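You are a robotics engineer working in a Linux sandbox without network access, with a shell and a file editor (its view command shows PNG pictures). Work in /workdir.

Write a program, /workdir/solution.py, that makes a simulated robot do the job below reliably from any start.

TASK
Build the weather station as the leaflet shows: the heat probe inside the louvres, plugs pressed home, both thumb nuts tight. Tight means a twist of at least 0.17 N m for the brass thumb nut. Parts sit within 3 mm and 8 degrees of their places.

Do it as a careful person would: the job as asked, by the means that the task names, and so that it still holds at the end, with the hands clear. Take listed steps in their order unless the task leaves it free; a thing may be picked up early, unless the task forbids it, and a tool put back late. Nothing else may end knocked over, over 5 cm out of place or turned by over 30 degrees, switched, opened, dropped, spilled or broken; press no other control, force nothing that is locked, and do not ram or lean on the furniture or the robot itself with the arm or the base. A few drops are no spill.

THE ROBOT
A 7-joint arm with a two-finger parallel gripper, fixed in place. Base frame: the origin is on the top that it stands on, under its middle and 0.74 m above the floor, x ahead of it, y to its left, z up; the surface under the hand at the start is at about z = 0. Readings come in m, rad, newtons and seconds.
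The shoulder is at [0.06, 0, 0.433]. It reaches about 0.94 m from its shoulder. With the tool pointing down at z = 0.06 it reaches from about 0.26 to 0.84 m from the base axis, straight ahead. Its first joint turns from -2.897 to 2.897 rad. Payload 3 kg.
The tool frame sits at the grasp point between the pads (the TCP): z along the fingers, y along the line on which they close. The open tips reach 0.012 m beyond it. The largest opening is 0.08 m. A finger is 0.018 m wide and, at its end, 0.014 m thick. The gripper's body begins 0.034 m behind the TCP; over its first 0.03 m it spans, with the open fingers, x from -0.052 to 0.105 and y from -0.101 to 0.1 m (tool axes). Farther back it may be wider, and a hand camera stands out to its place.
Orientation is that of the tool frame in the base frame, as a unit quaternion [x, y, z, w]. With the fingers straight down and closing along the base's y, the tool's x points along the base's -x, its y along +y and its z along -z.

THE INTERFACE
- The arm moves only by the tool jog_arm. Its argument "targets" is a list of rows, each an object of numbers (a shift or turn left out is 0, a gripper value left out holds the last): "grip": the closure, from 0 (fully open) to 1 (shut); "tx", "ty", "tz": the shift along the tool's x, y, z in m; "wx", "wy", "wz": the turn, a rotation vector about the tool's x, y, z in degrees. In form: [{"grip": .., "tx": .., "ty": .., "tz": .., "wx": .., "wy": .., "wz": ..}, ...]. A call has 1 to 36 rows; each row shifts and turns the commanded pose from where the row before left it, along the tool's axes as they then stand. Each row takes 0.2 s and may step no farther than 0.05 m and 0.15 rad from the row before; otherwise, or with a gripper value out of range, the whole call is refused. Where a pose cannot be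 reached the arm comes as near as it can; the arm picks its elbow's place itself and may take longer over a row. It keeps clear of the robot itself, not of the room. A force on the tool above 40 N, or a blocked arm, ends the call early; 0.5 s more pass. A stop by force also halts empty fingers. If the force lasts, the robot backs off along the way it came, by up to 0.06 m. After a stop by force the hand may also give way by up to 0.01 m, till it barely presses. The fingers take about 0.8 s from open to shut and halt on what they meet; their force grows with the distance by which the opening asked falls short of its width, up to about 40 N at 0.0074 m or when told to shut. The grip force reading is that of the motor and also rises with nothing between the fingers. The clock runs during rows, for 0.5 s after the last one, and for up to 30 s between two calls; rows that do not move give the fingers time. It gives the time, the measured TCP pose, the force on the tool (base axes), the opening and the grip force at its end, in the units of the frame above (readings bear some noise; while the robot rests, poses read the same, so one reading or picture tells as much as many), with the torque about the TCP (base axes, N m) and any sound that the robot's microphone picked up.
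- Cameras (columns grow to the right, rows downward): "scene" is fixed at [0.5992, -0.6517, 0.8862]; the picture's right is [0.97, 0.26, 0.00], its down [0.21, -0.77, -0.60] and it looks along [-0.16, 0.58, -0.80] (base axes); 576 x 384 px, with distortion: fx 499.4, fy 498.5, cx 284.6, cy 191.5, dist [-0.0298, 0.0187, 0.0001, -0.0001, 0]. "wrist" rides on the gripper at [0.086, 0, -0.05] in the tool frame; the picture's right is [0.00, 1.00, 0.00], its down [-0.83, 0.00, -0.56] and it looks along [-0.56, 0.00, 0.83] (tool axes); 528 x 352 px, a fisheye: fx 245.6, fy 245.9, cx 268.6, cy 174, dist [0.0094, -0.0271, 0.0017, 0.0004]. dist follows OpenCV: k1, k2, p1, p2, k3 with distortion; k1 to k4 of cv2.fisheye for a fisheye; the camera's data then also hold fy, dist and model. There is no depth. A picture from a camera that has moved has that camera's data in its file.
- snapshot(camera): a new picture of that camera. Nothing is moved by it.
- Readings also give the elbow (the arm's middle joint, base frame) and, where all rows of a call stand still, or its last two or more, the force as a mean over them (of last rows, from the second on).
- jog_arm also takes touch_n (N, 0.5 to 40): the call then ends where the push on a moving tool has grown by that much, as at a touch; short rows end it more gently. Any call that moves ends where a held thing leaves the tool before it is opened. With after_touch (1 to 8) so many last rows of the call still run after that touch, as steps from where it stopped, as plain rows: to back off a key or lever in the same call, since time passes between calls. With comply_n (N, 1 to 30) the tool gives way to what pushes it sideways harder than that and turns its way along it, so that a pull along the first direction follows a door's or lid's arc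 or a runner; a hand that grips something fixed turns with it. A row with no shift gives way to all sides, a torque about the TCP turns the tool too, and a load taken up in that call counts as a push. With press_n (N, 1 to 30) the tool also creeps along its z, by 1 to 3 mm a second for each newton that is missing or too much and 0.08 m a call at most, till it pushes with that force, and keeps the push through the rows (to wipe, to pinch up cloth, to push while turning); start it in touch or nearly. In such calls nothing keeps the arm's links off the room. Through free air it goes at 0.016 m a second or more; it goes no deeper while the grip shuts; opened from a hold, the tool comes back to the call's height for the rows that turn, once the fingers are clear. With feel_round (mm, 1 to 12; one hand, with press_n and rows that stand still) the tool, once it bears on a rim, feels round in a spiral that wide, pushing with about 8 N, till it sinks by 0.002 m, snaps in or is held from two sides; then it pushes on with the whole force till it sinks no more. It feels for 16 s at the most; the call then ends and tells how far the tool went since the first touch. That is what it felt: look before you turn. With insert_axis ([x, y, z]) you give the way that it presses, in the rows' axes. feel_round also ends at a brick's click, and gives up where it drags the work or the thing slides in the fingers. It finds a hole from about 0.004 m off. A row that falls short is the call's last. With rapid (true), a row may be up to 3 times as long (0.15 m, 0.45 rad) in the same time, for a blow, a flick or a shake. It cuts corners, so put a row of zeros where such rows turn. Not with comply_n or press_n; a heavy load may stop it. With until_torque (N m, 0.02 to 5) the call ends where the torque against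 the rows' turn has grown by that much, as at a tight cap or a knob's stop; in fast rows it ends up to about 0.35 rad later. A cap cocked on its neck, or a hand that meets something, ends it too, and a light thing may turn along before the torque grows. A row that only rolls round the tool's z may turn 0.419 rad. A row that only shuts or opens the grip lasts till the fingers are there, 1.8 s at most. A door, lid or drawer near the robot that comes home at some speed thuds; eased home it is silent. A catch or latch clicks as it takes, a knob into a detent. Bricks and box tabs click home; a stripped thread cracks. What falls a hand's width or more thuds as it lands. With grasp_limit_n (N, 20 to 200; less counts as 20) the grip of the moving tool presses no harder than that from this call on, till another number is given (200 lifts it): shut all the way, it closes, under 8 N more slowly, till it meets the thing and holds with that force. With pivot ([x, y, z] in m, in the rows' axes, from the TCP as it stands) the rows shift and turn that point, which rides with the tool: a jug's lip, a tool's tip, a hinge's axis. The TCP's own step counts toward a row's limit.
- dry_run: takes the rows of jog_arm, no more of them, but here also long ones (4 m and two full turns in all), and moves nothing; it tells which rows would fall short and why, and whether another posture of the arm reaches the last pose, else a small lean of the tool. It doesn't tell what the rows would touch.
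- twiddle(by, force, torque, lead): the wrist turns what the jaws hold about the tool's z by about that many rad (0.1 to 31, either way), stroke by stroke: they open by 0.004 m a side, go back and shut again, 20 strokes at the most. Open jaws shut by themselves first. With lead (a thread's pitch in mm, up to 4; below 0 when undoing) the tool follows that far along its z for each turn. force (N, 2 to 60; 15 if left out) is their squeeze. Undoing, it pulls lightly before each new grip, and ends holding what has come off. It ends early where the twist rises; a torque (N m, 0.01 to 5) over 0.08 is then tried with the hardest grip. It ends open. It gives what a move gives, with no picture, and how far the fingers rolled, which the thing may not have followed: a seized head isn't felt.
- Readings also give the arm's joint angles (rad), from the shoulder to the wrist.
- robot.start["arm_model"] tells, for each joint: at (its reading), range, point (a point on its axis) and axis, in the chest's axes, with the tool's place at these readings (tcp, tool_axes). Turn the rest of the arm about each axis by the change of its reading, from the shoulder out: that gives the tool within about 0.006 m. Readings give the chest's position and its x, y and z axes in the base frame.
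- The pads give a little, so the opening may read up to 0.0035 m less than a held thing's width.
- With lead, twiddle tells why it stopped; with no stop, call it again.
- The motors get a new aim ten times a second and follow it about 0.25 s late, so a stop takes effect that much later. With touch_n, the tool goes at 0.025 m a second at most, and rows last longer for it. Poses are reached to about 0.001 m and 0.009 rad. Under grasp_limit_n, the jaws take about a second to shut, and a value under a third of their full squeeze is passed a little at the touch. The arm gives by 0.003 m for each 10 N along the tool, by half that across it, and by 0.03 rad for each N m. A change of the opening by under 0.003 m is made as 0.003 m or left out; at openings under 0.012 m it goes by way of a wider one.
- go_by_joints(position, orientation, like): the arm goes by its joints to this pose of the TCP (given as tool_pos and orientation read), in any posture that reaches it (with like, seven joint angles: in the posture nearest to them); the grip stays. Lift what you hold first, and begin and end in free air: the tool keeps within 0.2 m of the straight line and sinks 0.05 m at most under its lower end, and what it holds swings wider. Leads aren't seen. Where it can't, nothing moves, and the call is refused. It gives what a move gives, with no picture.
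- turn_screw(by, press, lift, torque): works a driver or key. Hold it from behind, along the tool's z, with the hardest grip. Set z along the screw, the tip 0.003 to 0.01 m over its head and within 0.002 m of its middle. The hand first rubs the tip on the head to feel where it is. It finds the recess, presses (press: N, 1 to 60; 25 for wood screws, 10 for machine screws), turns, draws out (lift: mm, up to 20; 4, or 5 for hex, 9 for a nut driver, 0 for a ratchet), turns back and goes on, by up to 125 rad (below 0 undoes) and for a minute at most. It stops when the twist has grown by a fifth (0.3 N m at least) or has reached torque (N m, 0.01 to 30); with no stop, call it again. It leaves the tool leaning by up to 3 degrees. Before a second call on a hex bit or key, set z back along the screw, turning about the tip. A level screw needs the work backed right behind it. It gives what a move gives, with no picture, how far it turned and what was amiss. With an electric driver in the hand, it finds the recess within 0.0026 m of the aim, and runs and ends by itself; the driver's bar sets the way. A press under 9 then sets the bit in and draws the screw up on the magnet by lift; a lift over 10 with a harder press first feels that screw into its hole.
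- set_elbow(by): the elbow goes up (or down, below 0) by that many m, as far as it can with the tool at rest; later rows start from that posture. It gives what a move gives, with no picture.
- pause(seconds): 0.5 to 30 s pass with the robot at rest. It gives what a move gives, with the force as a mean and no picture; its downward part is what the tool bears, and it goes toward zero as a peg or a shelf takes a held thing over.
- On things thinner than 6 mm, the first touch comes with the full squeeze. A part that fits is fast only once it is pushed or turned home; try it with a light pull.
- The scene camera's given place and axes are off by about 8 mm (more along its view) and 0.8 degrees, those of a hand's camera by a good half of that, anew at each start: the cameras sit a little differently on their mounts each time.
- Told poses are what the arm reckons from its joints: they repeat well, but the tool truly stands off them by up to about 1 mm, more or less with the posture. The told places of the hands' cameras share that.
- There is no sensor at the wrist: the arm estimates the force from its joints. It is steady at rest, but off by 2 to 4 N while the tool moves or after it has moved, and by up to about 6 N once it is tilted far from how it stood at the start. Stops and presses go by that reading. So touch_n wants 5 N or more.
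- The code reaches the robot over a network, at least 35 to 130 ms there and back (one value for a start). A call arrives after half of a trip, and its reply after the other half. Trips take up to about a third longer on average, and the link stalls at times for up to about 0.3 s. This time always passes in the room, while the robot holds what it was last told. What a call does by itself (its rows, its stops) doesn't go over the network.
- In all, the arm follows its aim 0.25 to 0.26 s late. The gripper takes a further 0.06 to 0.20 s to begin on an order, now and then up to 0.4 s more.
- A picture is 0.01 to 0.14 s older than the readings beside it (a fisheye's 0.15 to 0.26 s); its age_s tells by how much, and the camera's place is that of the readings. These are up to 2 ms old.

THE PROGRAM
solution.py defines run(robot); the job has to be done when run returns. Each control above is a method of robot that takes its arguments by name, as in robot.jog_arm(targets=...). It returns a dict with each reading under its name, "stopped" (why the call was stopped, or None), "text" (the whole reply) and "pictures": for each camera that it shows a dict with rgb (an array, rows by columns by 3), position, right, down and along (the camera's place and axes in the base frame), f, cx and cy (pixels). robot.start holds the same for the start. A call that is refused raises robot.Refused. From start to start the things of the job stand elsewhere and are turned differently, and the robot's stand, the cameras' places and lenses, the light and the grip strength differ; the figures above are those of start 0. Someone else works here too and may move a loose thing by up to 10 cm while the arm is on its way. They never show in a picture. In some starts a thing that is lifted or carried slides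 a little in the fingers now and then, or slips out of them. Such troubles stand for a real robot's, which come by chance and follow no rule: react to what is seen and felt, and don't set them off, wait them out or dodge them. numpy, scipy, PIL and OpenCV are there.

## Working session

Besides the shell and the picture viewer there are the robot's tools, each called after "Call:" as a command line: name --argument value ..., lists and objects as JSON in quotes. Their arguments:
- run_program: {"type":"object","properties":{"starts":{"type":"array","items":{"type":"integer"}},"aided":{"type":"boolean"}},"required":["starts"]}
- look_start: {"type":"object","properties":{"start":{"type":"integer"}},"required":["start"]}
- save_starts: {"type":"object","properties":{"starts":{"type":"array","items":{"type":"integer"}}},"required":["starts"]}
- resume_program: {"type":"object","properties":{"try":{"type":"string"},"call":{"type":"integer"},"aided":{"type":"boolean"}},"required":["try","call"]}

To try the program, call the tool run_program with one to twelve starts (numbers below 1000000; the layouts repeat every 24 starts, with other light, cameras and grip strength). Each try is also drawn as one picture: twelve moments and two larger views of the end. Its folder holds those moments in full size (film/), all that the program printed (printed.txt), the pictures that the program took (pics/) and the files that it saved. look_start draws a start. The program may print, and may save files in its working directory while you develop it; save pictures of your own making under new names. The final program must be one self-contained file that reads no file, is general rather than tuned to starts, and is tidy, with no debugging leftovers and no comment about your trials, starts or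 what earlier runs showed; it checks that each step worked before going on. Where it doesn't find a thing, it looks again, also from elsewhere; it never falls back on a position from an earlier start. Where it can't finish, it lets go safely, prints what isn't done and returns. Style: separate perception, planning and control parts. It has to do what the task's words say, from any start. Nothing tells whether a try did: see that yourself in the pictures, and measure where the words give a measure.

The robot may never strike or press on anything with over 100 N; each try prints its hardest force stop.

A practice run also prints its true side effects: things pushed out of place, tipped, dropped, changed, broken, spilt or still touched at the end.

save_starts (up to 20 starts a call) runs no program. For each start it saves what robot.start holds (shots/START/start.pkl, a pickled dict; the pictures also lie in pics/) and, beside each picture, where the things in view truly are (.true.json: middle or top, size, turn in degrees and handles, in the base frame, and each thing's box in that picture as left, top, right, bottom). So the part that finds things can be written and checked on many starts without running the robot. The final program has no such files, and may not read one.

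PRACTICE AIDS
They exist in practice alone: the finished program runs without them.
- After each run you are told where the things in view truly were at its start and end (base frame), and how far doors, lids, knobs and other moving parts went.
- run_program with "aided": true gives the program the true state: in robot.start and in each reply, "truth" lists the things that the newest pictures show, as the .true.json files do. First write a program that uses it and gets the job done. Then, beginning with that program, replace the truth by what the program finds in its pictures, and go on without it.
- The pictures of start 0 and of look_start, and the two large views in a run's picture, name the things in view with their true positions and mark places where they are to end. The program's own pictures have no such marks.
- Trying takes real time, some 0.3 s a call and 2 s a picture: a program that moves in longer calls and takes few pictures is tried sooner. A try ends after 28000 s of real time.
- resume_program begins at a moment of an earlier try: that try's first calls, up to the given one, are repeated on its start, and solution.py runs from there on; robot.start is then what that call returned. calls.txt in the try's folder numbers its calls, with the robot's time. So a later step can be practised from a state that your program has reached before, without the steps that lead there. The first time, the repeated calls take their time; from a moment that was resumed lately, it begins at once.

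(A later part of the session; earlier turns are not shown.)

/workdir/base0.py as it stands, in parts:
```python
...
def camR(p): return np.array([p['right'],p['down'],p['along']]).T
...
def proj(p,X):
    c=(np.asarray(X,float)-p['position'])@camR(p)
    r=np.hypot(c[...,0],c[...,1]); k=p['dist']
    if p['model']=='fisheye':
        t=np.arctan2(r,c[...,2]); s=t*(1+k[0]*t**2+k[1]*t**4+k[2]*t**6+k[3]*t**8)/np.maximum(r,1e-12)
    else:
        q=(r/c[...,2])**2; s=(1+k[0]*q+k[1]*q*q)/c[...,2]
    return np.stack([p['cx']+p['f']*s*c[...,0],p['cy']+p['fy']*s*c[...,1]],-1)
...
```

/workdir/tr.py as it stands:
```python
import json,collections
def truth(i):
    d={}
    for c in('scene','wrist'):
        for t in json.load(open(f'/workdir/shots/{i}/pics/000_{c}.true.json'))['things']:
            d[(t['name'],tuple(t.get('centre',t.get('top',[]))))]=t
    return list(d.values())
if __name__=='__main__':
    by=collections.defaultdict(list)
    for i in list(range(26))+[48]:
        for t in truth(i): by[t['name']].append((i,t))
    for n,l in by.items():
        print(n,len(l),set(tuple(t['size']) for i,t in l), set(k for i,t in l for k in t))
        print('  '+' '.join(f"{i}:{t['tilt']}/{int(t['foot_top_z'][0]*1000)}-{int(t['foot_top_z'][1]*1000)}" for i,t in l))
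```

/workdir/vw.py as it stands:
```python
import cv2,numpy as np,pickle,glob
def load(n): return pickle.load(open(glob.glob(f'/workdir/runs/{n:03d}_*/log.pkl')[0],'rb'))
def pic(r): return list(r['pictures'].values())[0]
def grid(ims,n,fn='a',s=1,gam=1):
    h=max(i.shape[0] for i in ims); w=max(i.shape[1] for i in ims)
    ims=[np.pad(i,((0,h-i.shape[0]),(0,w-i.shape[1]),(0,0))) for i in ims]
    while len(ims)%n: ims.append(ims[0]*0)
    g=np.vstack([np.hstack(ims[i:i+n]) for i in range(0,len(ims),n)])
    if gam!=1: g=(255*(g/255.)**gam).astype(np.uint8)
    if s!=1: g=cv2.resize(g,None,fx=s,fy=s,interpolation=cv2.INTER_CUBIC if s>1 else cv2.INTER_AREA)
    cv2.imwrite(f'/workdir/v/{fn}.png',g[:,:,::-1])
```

View /workdir/v/a.png

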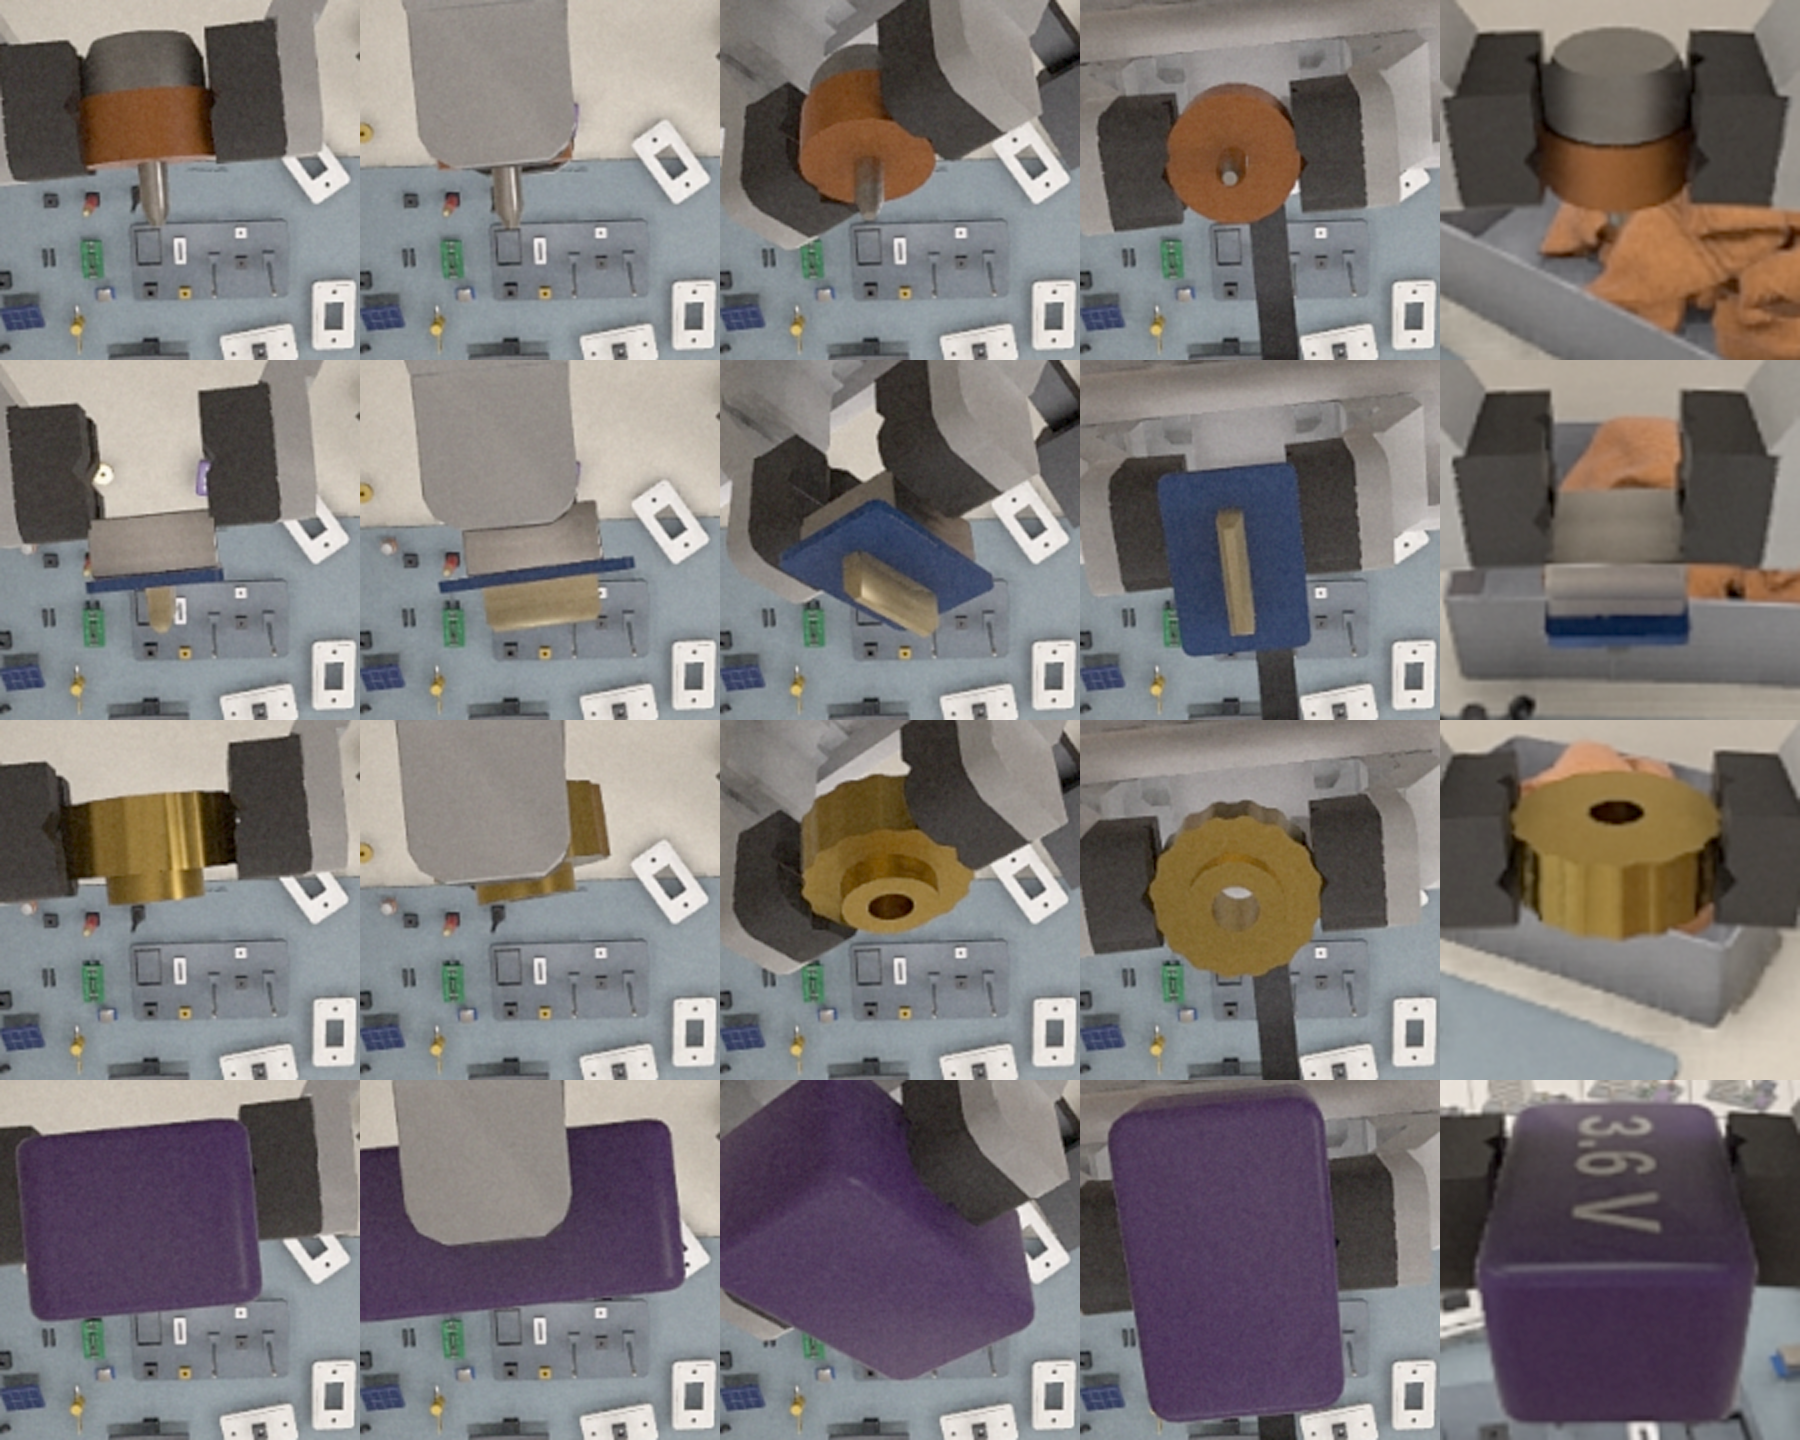

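View /workdir/v/b.png

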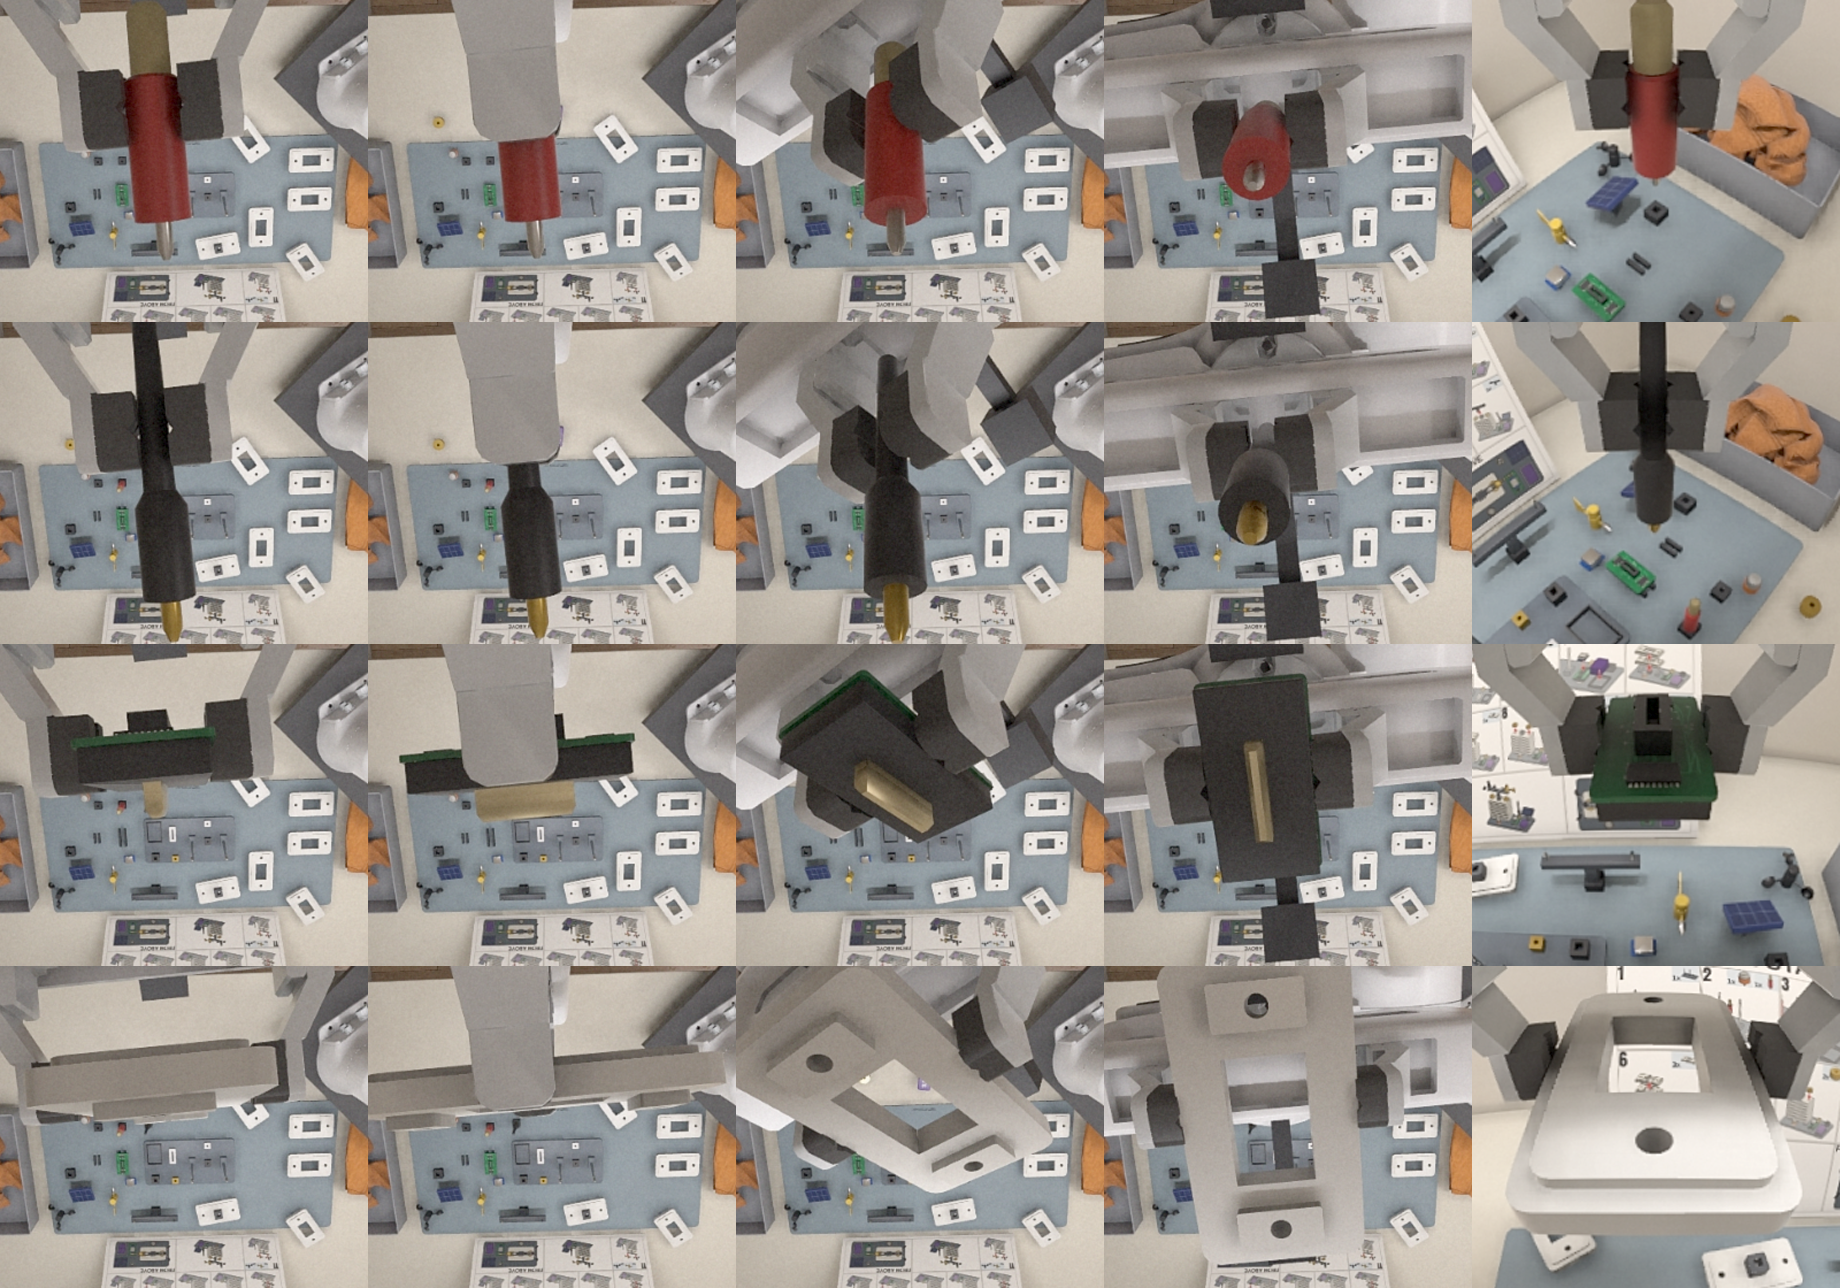

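View /workdir/v/c.png

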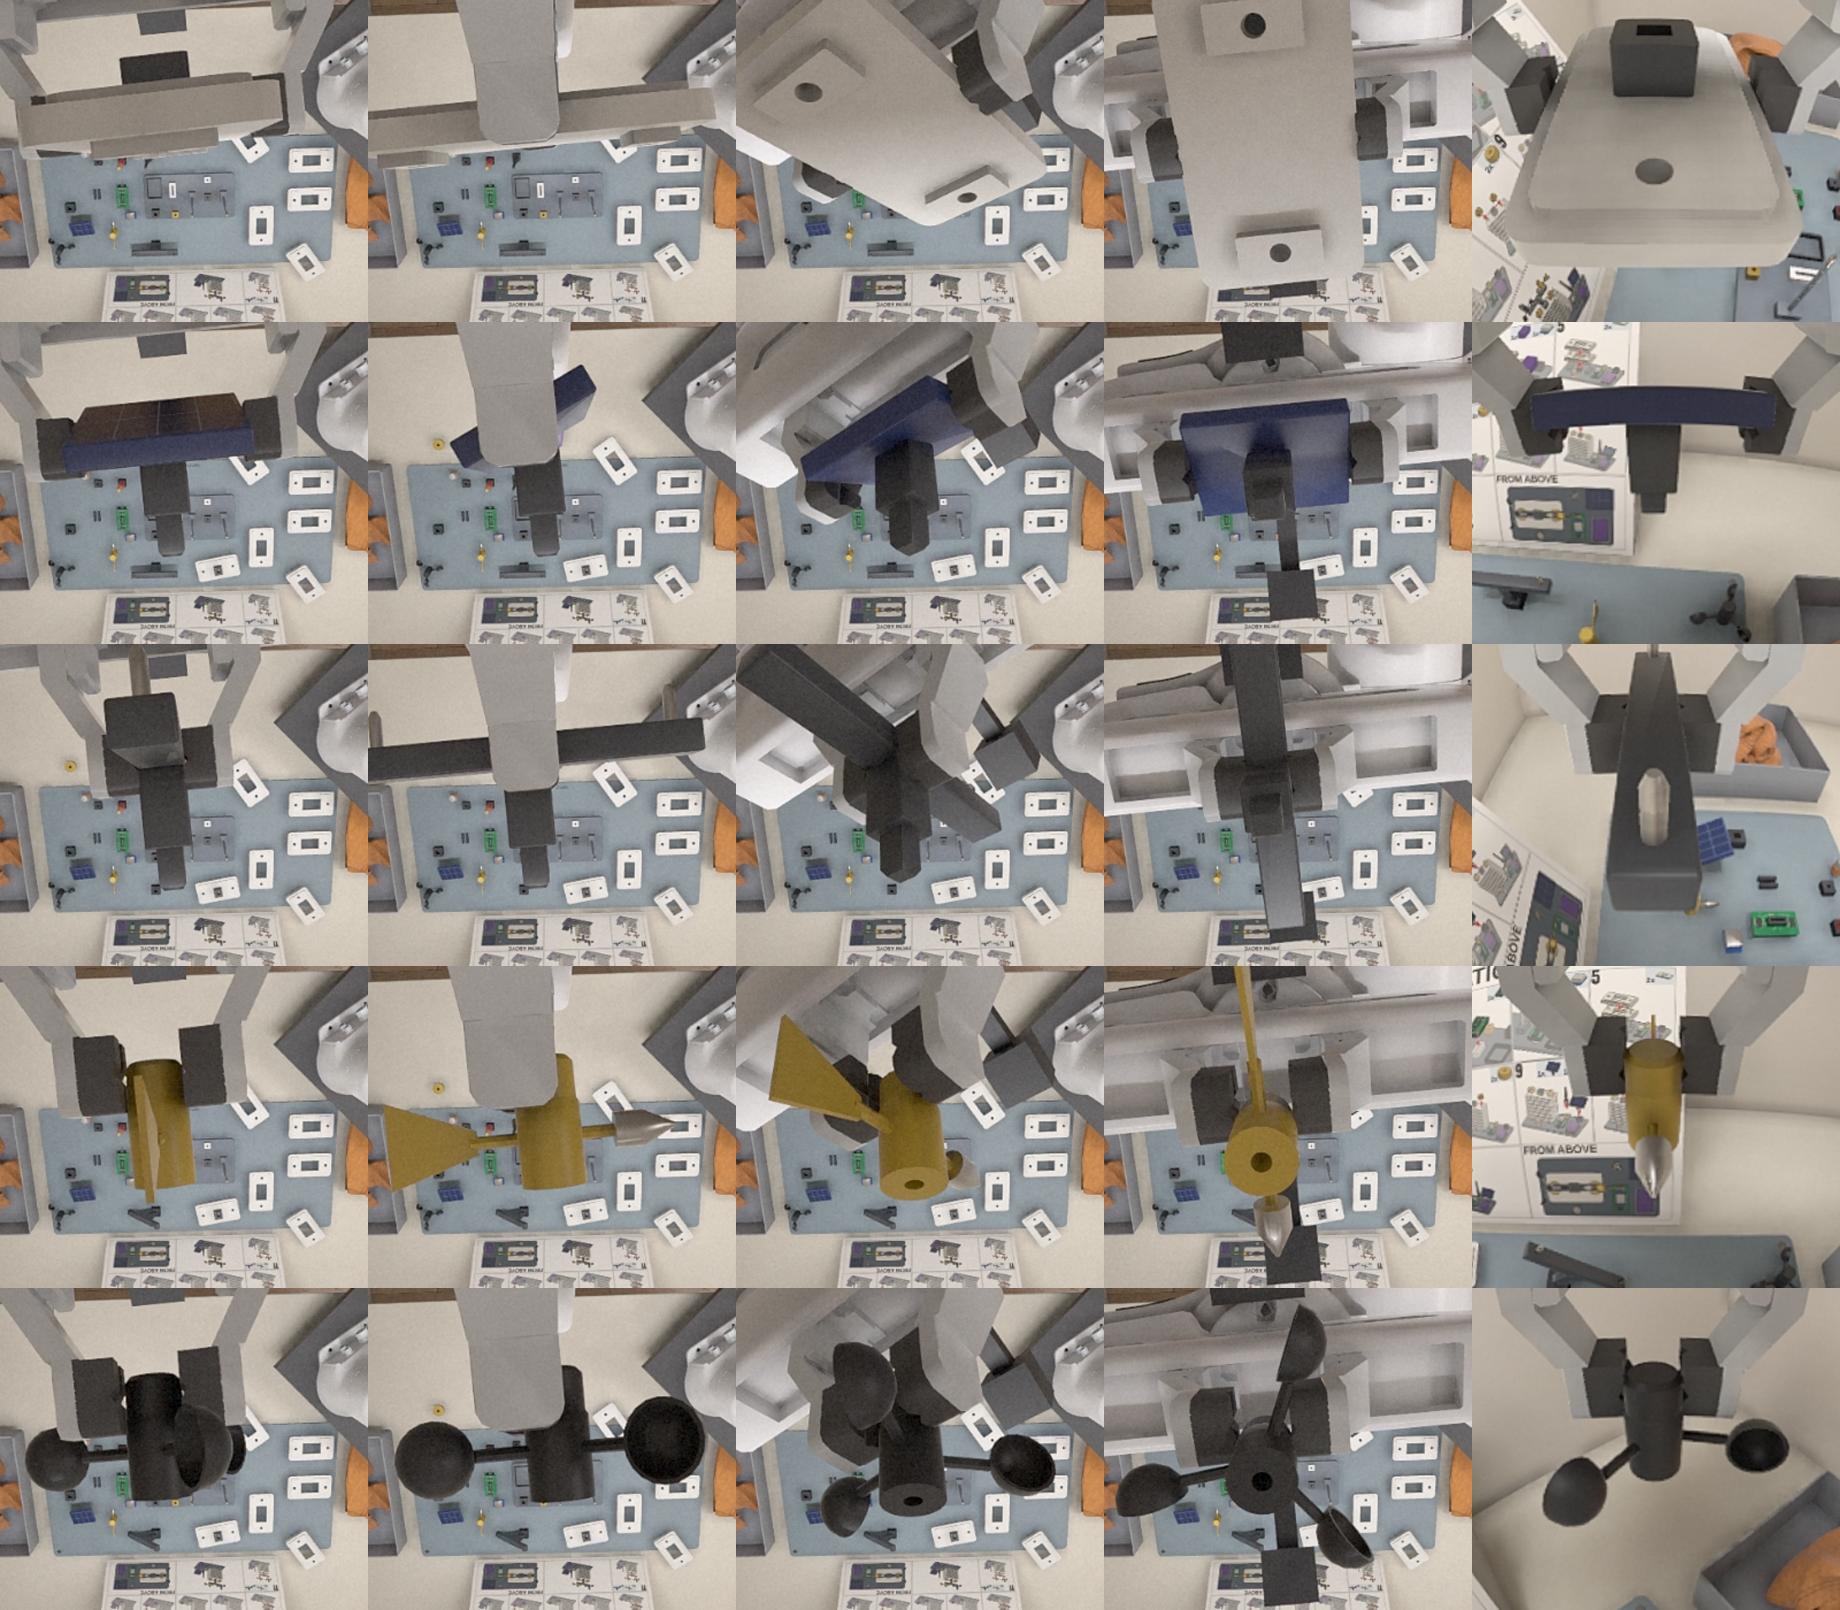

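```bash
cd /workdir; mkdir -p src
cat > src/s1_geom.py <<'E'
"""Builds the weather station of the leaflet with a seven-joint arm and its wrist camera.

The file has five parts: geometry (shapes of the kit and the hand), perception (finding
and measuring things in pictures), planning (grasps, postures and paths), control (moving,
gripping and pressing) and the job itself.  Poses are 4 x 4 matrices and lengths are in
metres; only the tables of shapes are written in millimetres.
"""
from dataclasses import dataclass, field
from functools import cached_property, lru_cache
import itertools

import cv2
import numpy as np
from scipy.spatial import ConvexHull, cKDTree
from scipy.spatial.transform import Rotation

MM = 1e-3
DEG = np.pi / 180
X, Y, Z = np.eye(3)


# ======================================================================================
# Geometry
# ======================================================================================

def norm(v):
    return np.linalg.norm(v, axis=-1)


def unit(v):
    v = np.asarray(v, float)
    return v / np.maximum(norm(v), 1e-12)[..., None]


def wrap(angle, period=2 * np.pi):
    return (angle + period / 2) % period - period / 2


def shift(*xyz):
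    pose = np.eye(4)
    pose[:3, 3] = np.ravel(xyz)
    return pose


def turn(rotvec):
    pose = np.eye(4)
    pose[:3, :3] = cv2.Rodrigues(np.asarray(rotvec, float))[0]
    return pose


def inverse(pose):
    result = np.eye(4)
    result[:3, :3] = pose[:3, :3].T
    result[:3, 3] = -pose[:3, 3] @ pose[:3, :3]
    return result


def apply(pose, points):
    return np.asarray(points) @ pose[:3, :3].T + pose[:3, 3]


def placed(pose, position):
    """The pose with its turn kept and its origin at position."""
    result = pose.copy()
    result[:3, 3] = position
    return result


def rotvec_of(pose):
    return Rotation.from_matrix(pose[:3, :3]).as_rotvec()


def angle_between(a, b):
    return np.arccos(np.clip((np.sum(a[:3, :3] * b[:3, :3]) - 1) / 2, -1, 1))


def heading_of(pose):
    return np.arctan2(pose[1, 0], pose[0, 0])


def tilt_of(pose):
    return np.arccos(np.clip(pose[2, 2], -1, 1))


def turn_onto(a, b):
    """The least turn that takes the direction a to the direction b."""
    axis = np.cross(a, b)
    if norm(axis) < 1e-9:
        return np.eye(4) if a @ b > 0 else turn(unit(np.cross(a, Y if abs(a[1]) < 0.9 else X)) * np.pi)
    return turn(unit(axis) * np.arctan2(norm(axis), a @ b))


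def nudged(pose, step, centre):
    """The pose shifted by step[:3] and turned by step[3:] about centre, in its own axes."""
    return pose @ shift(centre + step[:3]) @ turn(step[3:]) @ shift(-centre)


def step_between(a, b, centre):
    """The step for which nudged(a, step, centre) is b."""
    relative = inverse(a) @ b
    return np.r_[apply(relative, centre) - centre, rotvec_of(relative)]


def blend(a, b, share):
    """The pose that lies this share of the straight way from a to b."""
    position = a[:3, 3] + share * (b[:3, 3] - a[:3, 3])
    return placed(a @ turn(share * rotvec_of(inverse(a) @ b)), position)


def circle(diameter, z, at=(0, 0), corners=24):
    angles = (np.arange(corners) + 0.5) * 2 * np.pi / corners
    radius = diameter / 2 / np.sinc(1 / corners)
    return np.c_[at[0] + radius * np.cos(angles), at[1] + radius * np.sin(angles), np.full(corners, z)]


def oblong(length, width, z, at=(0, 0), radius=0):
    points = []
    for quarter, (sx, sy) in enumerate(((1, 1), (-1, 1), (-1, -1), (1, -1))):
        for angle in (quarter + np.linspace(0, 1, 5 if radius else 1)) * np.pi / 2:
            points.append([at[0] + sx * (length / 2 - radius) + radius * np.cos(angle),
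                           at[1] + sy * (width / 2 - radius) + radius * np.sin(angle), z])
    return np.array(points)


class Solid:
    """A convex body whose skin runs through a stack of rings, given in millimetres."""

    def __init__(self, paint, rings, pose=None):
        self.paint = paint
        self.rings = np.array(rings, float)
        if pose is not None:
            self.rings = apply(pose, self.rings)
        self.rings *= MM
        low, high = self.rings[:-1], self.rings[1:]
        self.sides = unit(np.cross(np.roll(high, -1, 1) - low, high - np.roll(low, -1, 1)))
        self.axis = unit(np.cross(low[0], np.roll(low[0], -1, 0)).sum(0))
        self.normals = np.vstack([self.sides.reshape(-1, 3), -self.axis, self.axis])
        anchors = np.vstack([low.reshape(-1, 3), self.rings[0, 0], self.rings[-1, 0]])
        self.offsets = np.sum(self.normals * anchors, 1)
        self.corners = self.rings.reshape(-1, 3)
        self.centre = (self.corners.min(0) + self.corners.max(0)) / 2
        self.radius = norm(self.corners - self.centre).max()

    def edges(self):
        """For each edge its two ends and the normals of the two faces that meet in it."""
        cap = np.broadcast_to(self.axis, self.rings[:1].shape)
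        faces = np.concatenate([-cap, self.sides, cap])
        around = np.stack([self.rings, np.roll(self.rings, -1, 1), faces[:-1], faces[1:]], 2)
        along = np.stack([self.rings[:-1], self.rings[1:], np.roll(self.sides, 1, 1), self.sides], 2)
        return np.vstack([around.reshape(-1, 4, 3), along.reshape(-1, 4, 3)])

    def skin(self, spacing):
        """Evenly scattered points of the surface and their normals."""
        low, high = self.rings[:-1], self.rings[1:]
        low_next, high_next = np.roll(low, -1, 1), np.roll(high, -1, 1)
        fans = [np.stack([low, low_next, high_next], 2), np.stack([low, high_next, high], 2)]
        for ring in (self.rings[0, ::-1], self.rings[-1]):
            fans.append(np.stack([0 * ring + ring.mean(0), ring, np.roll(ring, -1, 0)], 1))
        a, b, c = np.vstack([fan.reshape(-1, 3, 3) for fan in fans]).transpose(1, 0, 2)
        normals = np.cross(b - a, c - a)
        area = np.cumsum(norm(normals)) / 2
        count = np.arange(int(area[-1] / spacing ** 2) + 1) + 0.5
        face = np.searchsorted(area, count / len(count) * area[-1])
        u, v = np.sqrt(count * 0.754877666 % 1)[:, None], (count * 0.569840291 % 1)[:, None]
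        return a[face] * (1 - u) + u * (b[face] * (1 - v) + c[face] * v), unit(normals[face])

    def distance(self, points):
        """About how far the points are outside the body; below zero inside it."""
        return (points @ self.normals.T - self.offsets).max(-1)

    def cuts(self, eye, rays, lengths):
        """Which rays from the eye run into the body within their lengths."""
        rate = rays @ self.normals.T
        rate[np.abs(rate) < 1e-9] = 1e-9
        reach = (self.offsets - self.normals @ eye) / rate
        enter = np.where(rate < 0, reach, 0).max(1)
        leave = np.where(rate > 0, reach, np.inf).min(1)
        return enter < np.minimum(leave, lengths)


def box(paint, length, width, low, high, at=(0, 0), radius=0, pose=None):
    return Solid(paint, [oblong(length, width, z, at, radius) for z in (low, high)], pose)


def tapered(paint, *levels, radius=0):
    """A body with oblong sections, given as (z, length, width)."""
    return Solid(paint, [oblong(length, width, z, radius=radius) for z, length, width in levels])


def turned(paint, *levels, at=(0, 0), corners=24, pose=None):
    """A round body, given as (z, diameter)."""
    return Solid(paint, [circle(diameter, z, at, corners) for z, diameter in levels], pose)


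class Shape:
    """A rigid thing made of convex solids.  Rims outline the mouths of its holes."""

    def __init__(self, solids, rims=(), spacing=1.5 * MM):
        self.solids, self.spacing = solids, spacing
        self.rims = [rim * MM for rim in rims]
        self.corners = np.vstack([solid.corners for solid in solids])
        self.centre = (self.corners.min(0) + self.corners.max(0)) / 2
        self.radius = norm(self.corners - self.centre).max()

    @cached_property
    def edges(self):
        """All edges as (start, end, normal, normal), and the paint that each one bounds."""
        edges = [solid.edges() for solid in self.solids]
        paints = [solid.paint for solid in self.solids] + ["hole"] * len(self.rims)
        for rim in self.rims:
            facing = 0 * rim + unit(np.cross(rim, np.roll(rim, -1, 0)).sum(0))
            edges.append(np.stack([rim, np.roll(rim, -1, 0), facing, facing], 1))
        return np.vstack(edges), np.repeat(paints, [len(group) for group in edges])

    @cached_property
    def marks(self):
        """Points along the edges, with what is needed to tell whether a camera sees them."""
        edges, paints = self.edges
        span = edges[:, 1] - edges[:, 0]
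        counts = np.maximum(1, np.round(norm(span) / self.spacing)).astype(int)
        edge = np.repeat(np.arange(len(edges)), counts)
        share = np.concatenate([(np.arange(count) + 0.5) / count for count in counts])
        sharp = (np.sum(edges[:, 2] * edges[:, 3], 1) < np.cos(50 * DEG)) | (paints == "hole")
        return dict(point=edges[edge, 0] + share[:, None] * span[edge], span=(span / counts[:, None])[edge],
                    normals=edges[edge, 2:], sharp=sharp[edge], paint=paints[edge], edge=edge, share=share)

    @cached_property
    def skin(self):
        """Points of the outer surface with their normals and paints."""
        patches = [solid.skin(1.6 * self.spacing) for solid in self.solids]
        points, normals = (np.vstack(column) for column in zip(*patches))
        paints = np.repeat([solid.paint for solid in self.solids], [len(p) for p, _ in patches])
        keep = self.distance(points + 0.1 * MM * normals) > 0
        for rim in self.rims:
            keep &= ~np.all((points > rim.min(0) - 0.3 * MM) & (points < rim.max(0) + 0.3 * MM), 1)
        return dict(point=points[keep], normal=normals[keep], paint=paints[keep])

    @cached_property
    def cloud(self):
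        """Points that stand for the shape when clearances are worked out."""
        points = np.vstack([self.corners, self.marks["point"][self.marks["sharp"]], self.skin["point"]])
        _, first = np.unique(np.round(points / (1.6 * self.spacing)), axis=0, return_index=True)
        return points[first]

    def distance(self, points):
        return np.min([solid.distance(points) for solid in self.solids], 0)

    def hides(self, eye, points, slack=0.7 * MM):
        """Which points the shape hides from the eye; all in the shape's own frame."""
        lengths = norm(points - eye)
        rays = (points - eye) / lengths[:, None]
        hidden = np.zeros(len(points), bool)

        def passing(body):
            offset = body.centre - eye
            along = rays @ offset
            return (offset @ offset - along ** 2 < body.radius ** 2) & (along - body.radius < lengths)

        if passing(self).any():
            for solid in self.solids:
                near = np.flatnonzero(passing(solid) & ~hidden)
                if len(near):
                    hidden[near] = solid.cuts(eye, rays[near], lengths[near] - slack)
        return hidden
E
cat > pm.py <<'E'
# parametric models for measuring
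exec(open('/workdir/src/s1_geom.py').read())
ALONG_X=turn(Y*np.pi/2)
def sniffer(tip=2,tl=3,pd=4,pl=9,d=19,h=19,d2=17,h2=25,d3=15,top=27):
    return Shape([turned('steel',(0,tip),(tl,pd),(pl,pd),corners=12),turned('orange',(pl,d),(h,d)),turned('steel',(h,d2),(h2,d2),(top,d3))])
def probe(tip=2,tl=3,pd=4,pl=9,d=14,h=45,d2=10,h2=61,d3=8,top=63):
    return Shape([turned('steel',(0,tip),(tl,pd),(pl,pd),corners=12),turned('red',(pl,d),(h,d)),turned('beige',(h,d2),(h2,d2),(top,d3))])
def aerial(tip=2.5,tl=3,pd=4.5,pl=10,d=13,h=35,d2=8,h2=39,d3=6,top=83):
    return Shape([turned('brass',(0,tip),(tl,pd),(pl,pd),corners=12),turned('black',(pl,d),(h,d),(h2,d2)),turned('black',(h2,d2),(top,d3))])
def radio(bw=3,bl=16,bt=1.5,ch=1.5,pl=6,h=7.6,w=18,l=26,cw=16.5,cl=18,top=16):
    return Shape([tapered('brass',(0,bt,bl-bw+bt),(ch,bw,bl),(pl,bw,bl)),box('blue',w,l,pl,h,radius=1.5),box('steel',cw,cl,h,top)])
def logger(bw=4,bl=26,bt=2.5,ch=1.5,pl=8,kw=26,kl=50,h=15.4,h2=17,w=28,l=52,sw=9,sl=22,top=24,hw=3.3,hl=16.3,cy=18,cw=10,cl=7,chh=19):
    return Shape([tapered('brass',(0,bt,bl-bw+bt),(ch,bw,bl),(pl,bw,bl)),box('black',kw,kl,pl,h),box('green',w,l,h,h2,radius=2),box('black',sw,sl,h2,top)]+[box('black',cw,cl,h2,chh,(0,y)) for y in(-cy,cy)],[oblong(hw,hl,top)])
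def nut(bd=13,h=4,d=24.4,top=14,hd=6):
    return Shape([turned('brass',(0,bd),(h,bd)),turned('brass',(h,d),(top,d))],[circle(hd,top,corners=12),circle(hd,0,corners=12)[::-1]])
def cell(w=28,l=44,top=22,r=2):
    a=np.linspace(0.15,np.pi/2,4); lv=[(r-r*np.cos(t),r-r*np.sin(t)) for t in a]; lv+= [(top-z,i) for z,i in lv[::-1]]
    return Shape([Solid('purple',[oblong(w-2*i,l-2*i,z,radius=r-i) for z,i in lv])])
def louvre(fx=34,fl=14,fw=26,h=4,l=100,w=56,r=7,h2=12,l2=90,w2=46,r2=5,top=15,wl=40,ww=22,hd=6,hx=34):
    rims=[oblong(wl,ww,top),oblong(wl,ww,h)[::-1]]+[c for x in(-hx,hx) for c in (circle(hd,top,(x,0),12),circle(hd,0,(x,0),12)[::-1])]
    return Shape([box('white',fl,fw,0,h,(x,0)) for x in(-fx,fx)]+[box('white',l,w,h,h2,radius=r),box('white',l2,w2,h2,top,radius=r2)],rims,2*MM)
def roof(fx=34,fl=14,fw=26,h=4,l=100,w=56,r=7,h2=12,l2=90,w2=46,r2=5,h3=15,s=18,top=29,sh=7,hd=6,hx=34):
    rims=[oblong(sh,sh,top)]+[c for x in(-hx,hx) for c in (circle(hd,h3,(x,0),12),circle(hd,0,(x,0),12)[::-1])]
    return Shape([box('white',fl,fw,0,h,(x,0)) for x in(-fx,fx)]+[box('white',l,w,h,h2,radius=r),box('white',l2,w2,h2,h3,radius=r2),box('black',s,s,h3,top)],rims,2*MM)
def solar(pw=7,pt=5,ch=1.5,pl=11,s=12,w=52,l=42,t=7,zc=38.5,yc=0,ang=30):
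    return Shape([tapered('black',(0,pt,pt),(ch,pw,pw),(pl,pw,pw)),box('black',s,s,pl,zc),box('navy',w,l,-t/2,t/2,pose=shift(0,yc,zc)@turn(X*ang*DEG))])
def cross(pw=7,pt=5,ch=1.5,pl=11,s=12,h=37,h2=47,l=108,w=14,px=46,pd=4,h3=56,tip=2,top=59):
    return Shape([tapered('black',(0,pt,pt),(ch,pw,pw),(pl,pw,pw)),box('black',s,s,pl,h),box('black',l,w,h,h2)]+[turned('steel',(h2,pd),(h3,pd),(top,tip),at=(x,0),corners=12) for x in(-px,px)])
def vane(d=16,h=30.5,d2=13,top=32,z=14,sd=3,n0=16,n1=22,n2=31,nd=9,t0=18,t1=40,th0=5,th1=22,tt=1.5,hd=4.6):
    up=shift(0,0,z)
    return Shape([turned('yellow',(0,d),(h,d),(top,d2)),turned('yellow',(-t0,sd),(n0,sd),corners=8,pose=up@ALONG_X),turned('steel',(n0,nd),(n1,nd),(n2,0.5),corners=12,pose=up@ALONG_X),
      Solid('yellow',[oblong(th1,tt,-t1),oblong(th0,tt,-t0)],up@ALONG_X)],[circle(hd,0,corners=12)[::-1]])
def cups(d=16,h=30.5,d2=13,top=32,z=12,sd=3,R=28,cd=18,off=0,hd=4.6):
    S=[turned('black',(0,d),(h,d),(top,d2))]
    for k in range(3):
        arm=turn(Z*k*120*DEG)@shift(0,0,z)
        S.append(turned('black',(d/2-1,sd),(R-cd/2+1,sd),corners=8,pose=arm@ALONG_X))
        S.append(turned('black',*[(cd/2*np.sin(t),cd*np.cos(t)) for t in np.radians([0,20,40,60,80])],corners=16,pose=arm@shift(R,off,0)@turn(X*SGN*np.pi/2)))
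    return Shape(S,[circle(hd,0,corners=12)[::-1]])
SGN=1
E
cat > ms.py <<'E'
from pm import *
from vw import *
import base0, inspect
def tool_of(r): 
    T=shift(r['last']['tool_pos']); T[:3,:3]=Rotation.from_quat(r['last']['orientation']).as_matrix(); return T
def cam_of(p):
    T=shift(p['position']); U,_,V=np.linalg.svd(base0.camR(p)); T[:3,:3]=U@V; return T
def pix(p,c): return base0.proj({**p,'position':np.zeros(3),'right':X,'down':Y,'along':Z},c)
def hand(gap):
    S=[]
    g=gap*500
    for s in(-1,1):
        ring=lambda z,w,a,b:oblong(w,b-a,z,(0,s*(g+(a+b)/2)))
        S.append(Solid('x',[ring(-11,21,-0.7,16),ring(12,19,-0.7,15)]))
        S.append(Solid('x',[ring(-38,24,10,29),ring(-24,23,10,26),ring(-11,21,8,16)]))
    S.append(box('x',46,204,-110,-37))
    return Shape(S)
def visible(shape,C,occ=()):
    """C: shape in camera frame"""
    m=shape.marks; eye=inverse(C)[:3,3]
    f=np.einsum('nij,nj->ni',m['normals'],unit(eye-m['point']))
    sil=(f[:,0]>0)!=(f[:,1]>0); i=np.flatnonzero(sil|(m['sharp']&(f.min(1)>0.1)))
    i=i[~shape.hides(eye,m['point'][i]+unit(m['normals'][i].sum(1))*0.05*MM)]
    for s,T in occ:
        Ti=inverse(T); i=i[~s.hides(Ti[:3,3],apply(Ti@C,m['point'][i]),-1*MM if s.solids[0].paint=='x' else 0.7*MM)]
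    return i
def measure(p,shape,C,i,rng):
    m=shape.marks; P=apply(C,m['point'][i]); uv=pix(p,P); t=pix(p,apply(C,m['point'][i]+m['span'][i]))-uv
    ln=norm(t); t=unit(t); n=np.c_[-t[:,1],t[:,0]]
    if 'f32' not in p: p['f32']=cv2.GaussianBlur(p['rgb'].astype(np.float32),(0,0),0.6)
    s=np.arange(-rng-1.5,rng+1.51,0.5); pr=0
    for k in(-1.2,0,1.2):
        q=(uv[:,None]+s[None,:,None]*n[:,None]+k*t[:,None]).astype(np.float32)
        pr=pr+cv2.remap(p['f32'],q[...,0],q[...,1],cv2.INTER_CUBIC)/3
    dd=pr[:,2:]-pr[:,:-2]; g=norm(dd); s=s[2:-2]
    a,b,c=g[:,:-2],g[:,1:-1],g[:,2:]; pk=(b>=a)&(b>c)
    sc=pk*b/(b+10)*np.exp(-0.5*(s/(0.6*rng))**2); j=sc.argmax(1); k=np.arange(len(j))
    a,b,c=a[k,j],b[k,j],c[k,j]; off=s[j]+0.25*(c-a)/np.maximum(2*b-a-c,1e-6)
    H,W=p['rgb'].shape[:2]
    w=pk[k,j]*(b>3)*b**2/(b**2+64)*np.minimum(ln/3,1)*(uv[:,0]>4)*(uv[:,1]>4)*(uv[:,0]<W-5)*(uv[:,1]<H-5)
    measure.pol=np.sign(dd[k,j+1].sum(1))
    return uv+np.where(w>0,off,0)[:,None]*n,n,w
def overlay(p,shape,C,occ=(),size=360,pad=12,flip=True):
    i=visible(shape,C,occ); uv=pix(p,apply(C,shape.marks['point'][i])); al=pix(p,apply(C,shape.corners))
    H,W=p['rgb'].shape[:2]; al=np.clip(al,0,[W,H])
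    c=(al.min(0)+al.max(0))/2; s=size/((al.max(0)-al.min(0)).max()+2*pad)*(-1 if flip else 1)
    M=np.array([[s,0,size/2-s*c[0]],[0,s,size/2-s*c[1]]]); im=cv2.warpAffine(p['rgb'],M,(size,size),flags=cv2.INTER_CUBIC)
    im=(255*(im/255.)**0.7).astype(np.uint8)
    for q in uv*s+M[:,2]: cv2.circle(im,(int(q[0]*8),int(q[1]*8)),7,(0,255,255),-1,cv2.LINE_AA,3)
    return im
def solve(x,x0,sig,model,items,ranges,verbose=False):
    """x: dict name->array. model(x)->dict of shapes by key; items: list of (pic,key,Cfun(x),occfun(x),deps)"""
    names=[k for k in x]; o=np.cumsum([0]+[len(x[k]) for k in names]); ix={k:slice(o[i],o[i+1]) for i,k in enumerate(names)}
    for rng in ranges:
        H=np.zeros((o[-1],o[-1])); g=np.zeros(o[-1]); ends={}; shapes={}; st=[]
        for key in set(it[1] for it in items):
            shapes[key]=model(key,x.get(key)); E0=shapes[key].edges[0][:,:2]
            if key in x: ends[key]=[(model(key,x[key]+0.01*e).edges[0][:,:2]-E0)/0.01 if s_>1e-3 else E0*0 for e,s_ in zip(np.eye(len(x[key])),sig[key])]
        for p,key,Cf,of,deps in items:
            S=shapes[key]; C=Cf(x); i=visible(S,C,of(x))
            if len(i)==0: continue
            m,n,w=measure(p,S,C,i,rng); P=S.marks['point'][i]
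            res=lambda C,P:np.sum(n*(pix(p,apply(C,P))-m),1); r=res(C,P); J=np.zeros((len(r),o[-1]))
            for d in deps:
                for k in range(len(x[d])):
                    y=dict(x); y[d]=x[d].copy(); y[d][k]+=1e-5; J[:,ix[d].start+k]=(res(Cf(y),P)-r)/1e-5
            for k,D in enumerate(ends.get(key,[])):
                D=D[S.marks['edge'][i]]; sh=S.marks['share'][i][:,None]
                J[:,ix[key].start+k]=(res(C,P+0.01*(D[:,0]*(1-sh)+D[:,1]*sh))-r)/0.01
            st.append(np.c_[r,w,measure.pol]); w=w/(1+(r/(0.2*rng))**2)/0.5**2
            H+=J.T@(J*w[:,None]); g+=J.T@(w*r)
        for k in names:
            iv=1/np.asarray(sig[k],float)**2; H[ix[k],ix[k]]+=np.diag(iv); g[ix[k]]+=iv*(x[k]-x0[k])
        d=-np.linalg.solve(H,g)
        for k in names: x[k]=x[k]+d[ix[k]]
        st=np.vstack(st); st=st[st[:,1]>0.3]
        if verbose: print(rng,len(st),'med',np.median(np.abs(st[:,0])).round(3),'polbias',np.median(st[:,0]*st[:,2]).round(3))
    sd=np.sqrt(np.diag(np.linalg.inv(H))); return {k:sd[ix[k]] for k in names}
def defaults(f): return {k:v.default for k,v in inspect.signature(f).parameters.items()}
def T6(v): return shift(v[:3])@turn(v[3:])
E
cat > t.py <<'E'
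from ms import *
# ortho views of the base in the table frame
L=load(6); F=shift(0.509,-0.233,0)@turn(-Z*45*DEG)
ims=[]
for k,z in((5,0.014),(6,0.014),(5,0.024),(6,0.024)):
    p=pic(L[k]); U,V=np.meshgrid(np.arange(-260,-20,0.3),np.arange(150,20,-0.3))
    m=base0.proj(p,apply(F,np.stack([U*MM,V*MM,0*U+z],-1))).astype(np.float32)
    im=cv2.remap(p['rgb'],m[...,0],m[...,1],cv2.INTER_CUBIC); ims.append(im)
grid(ims,2,gam=0.7)
E
python3 t.py
```

```text
(no output)
```

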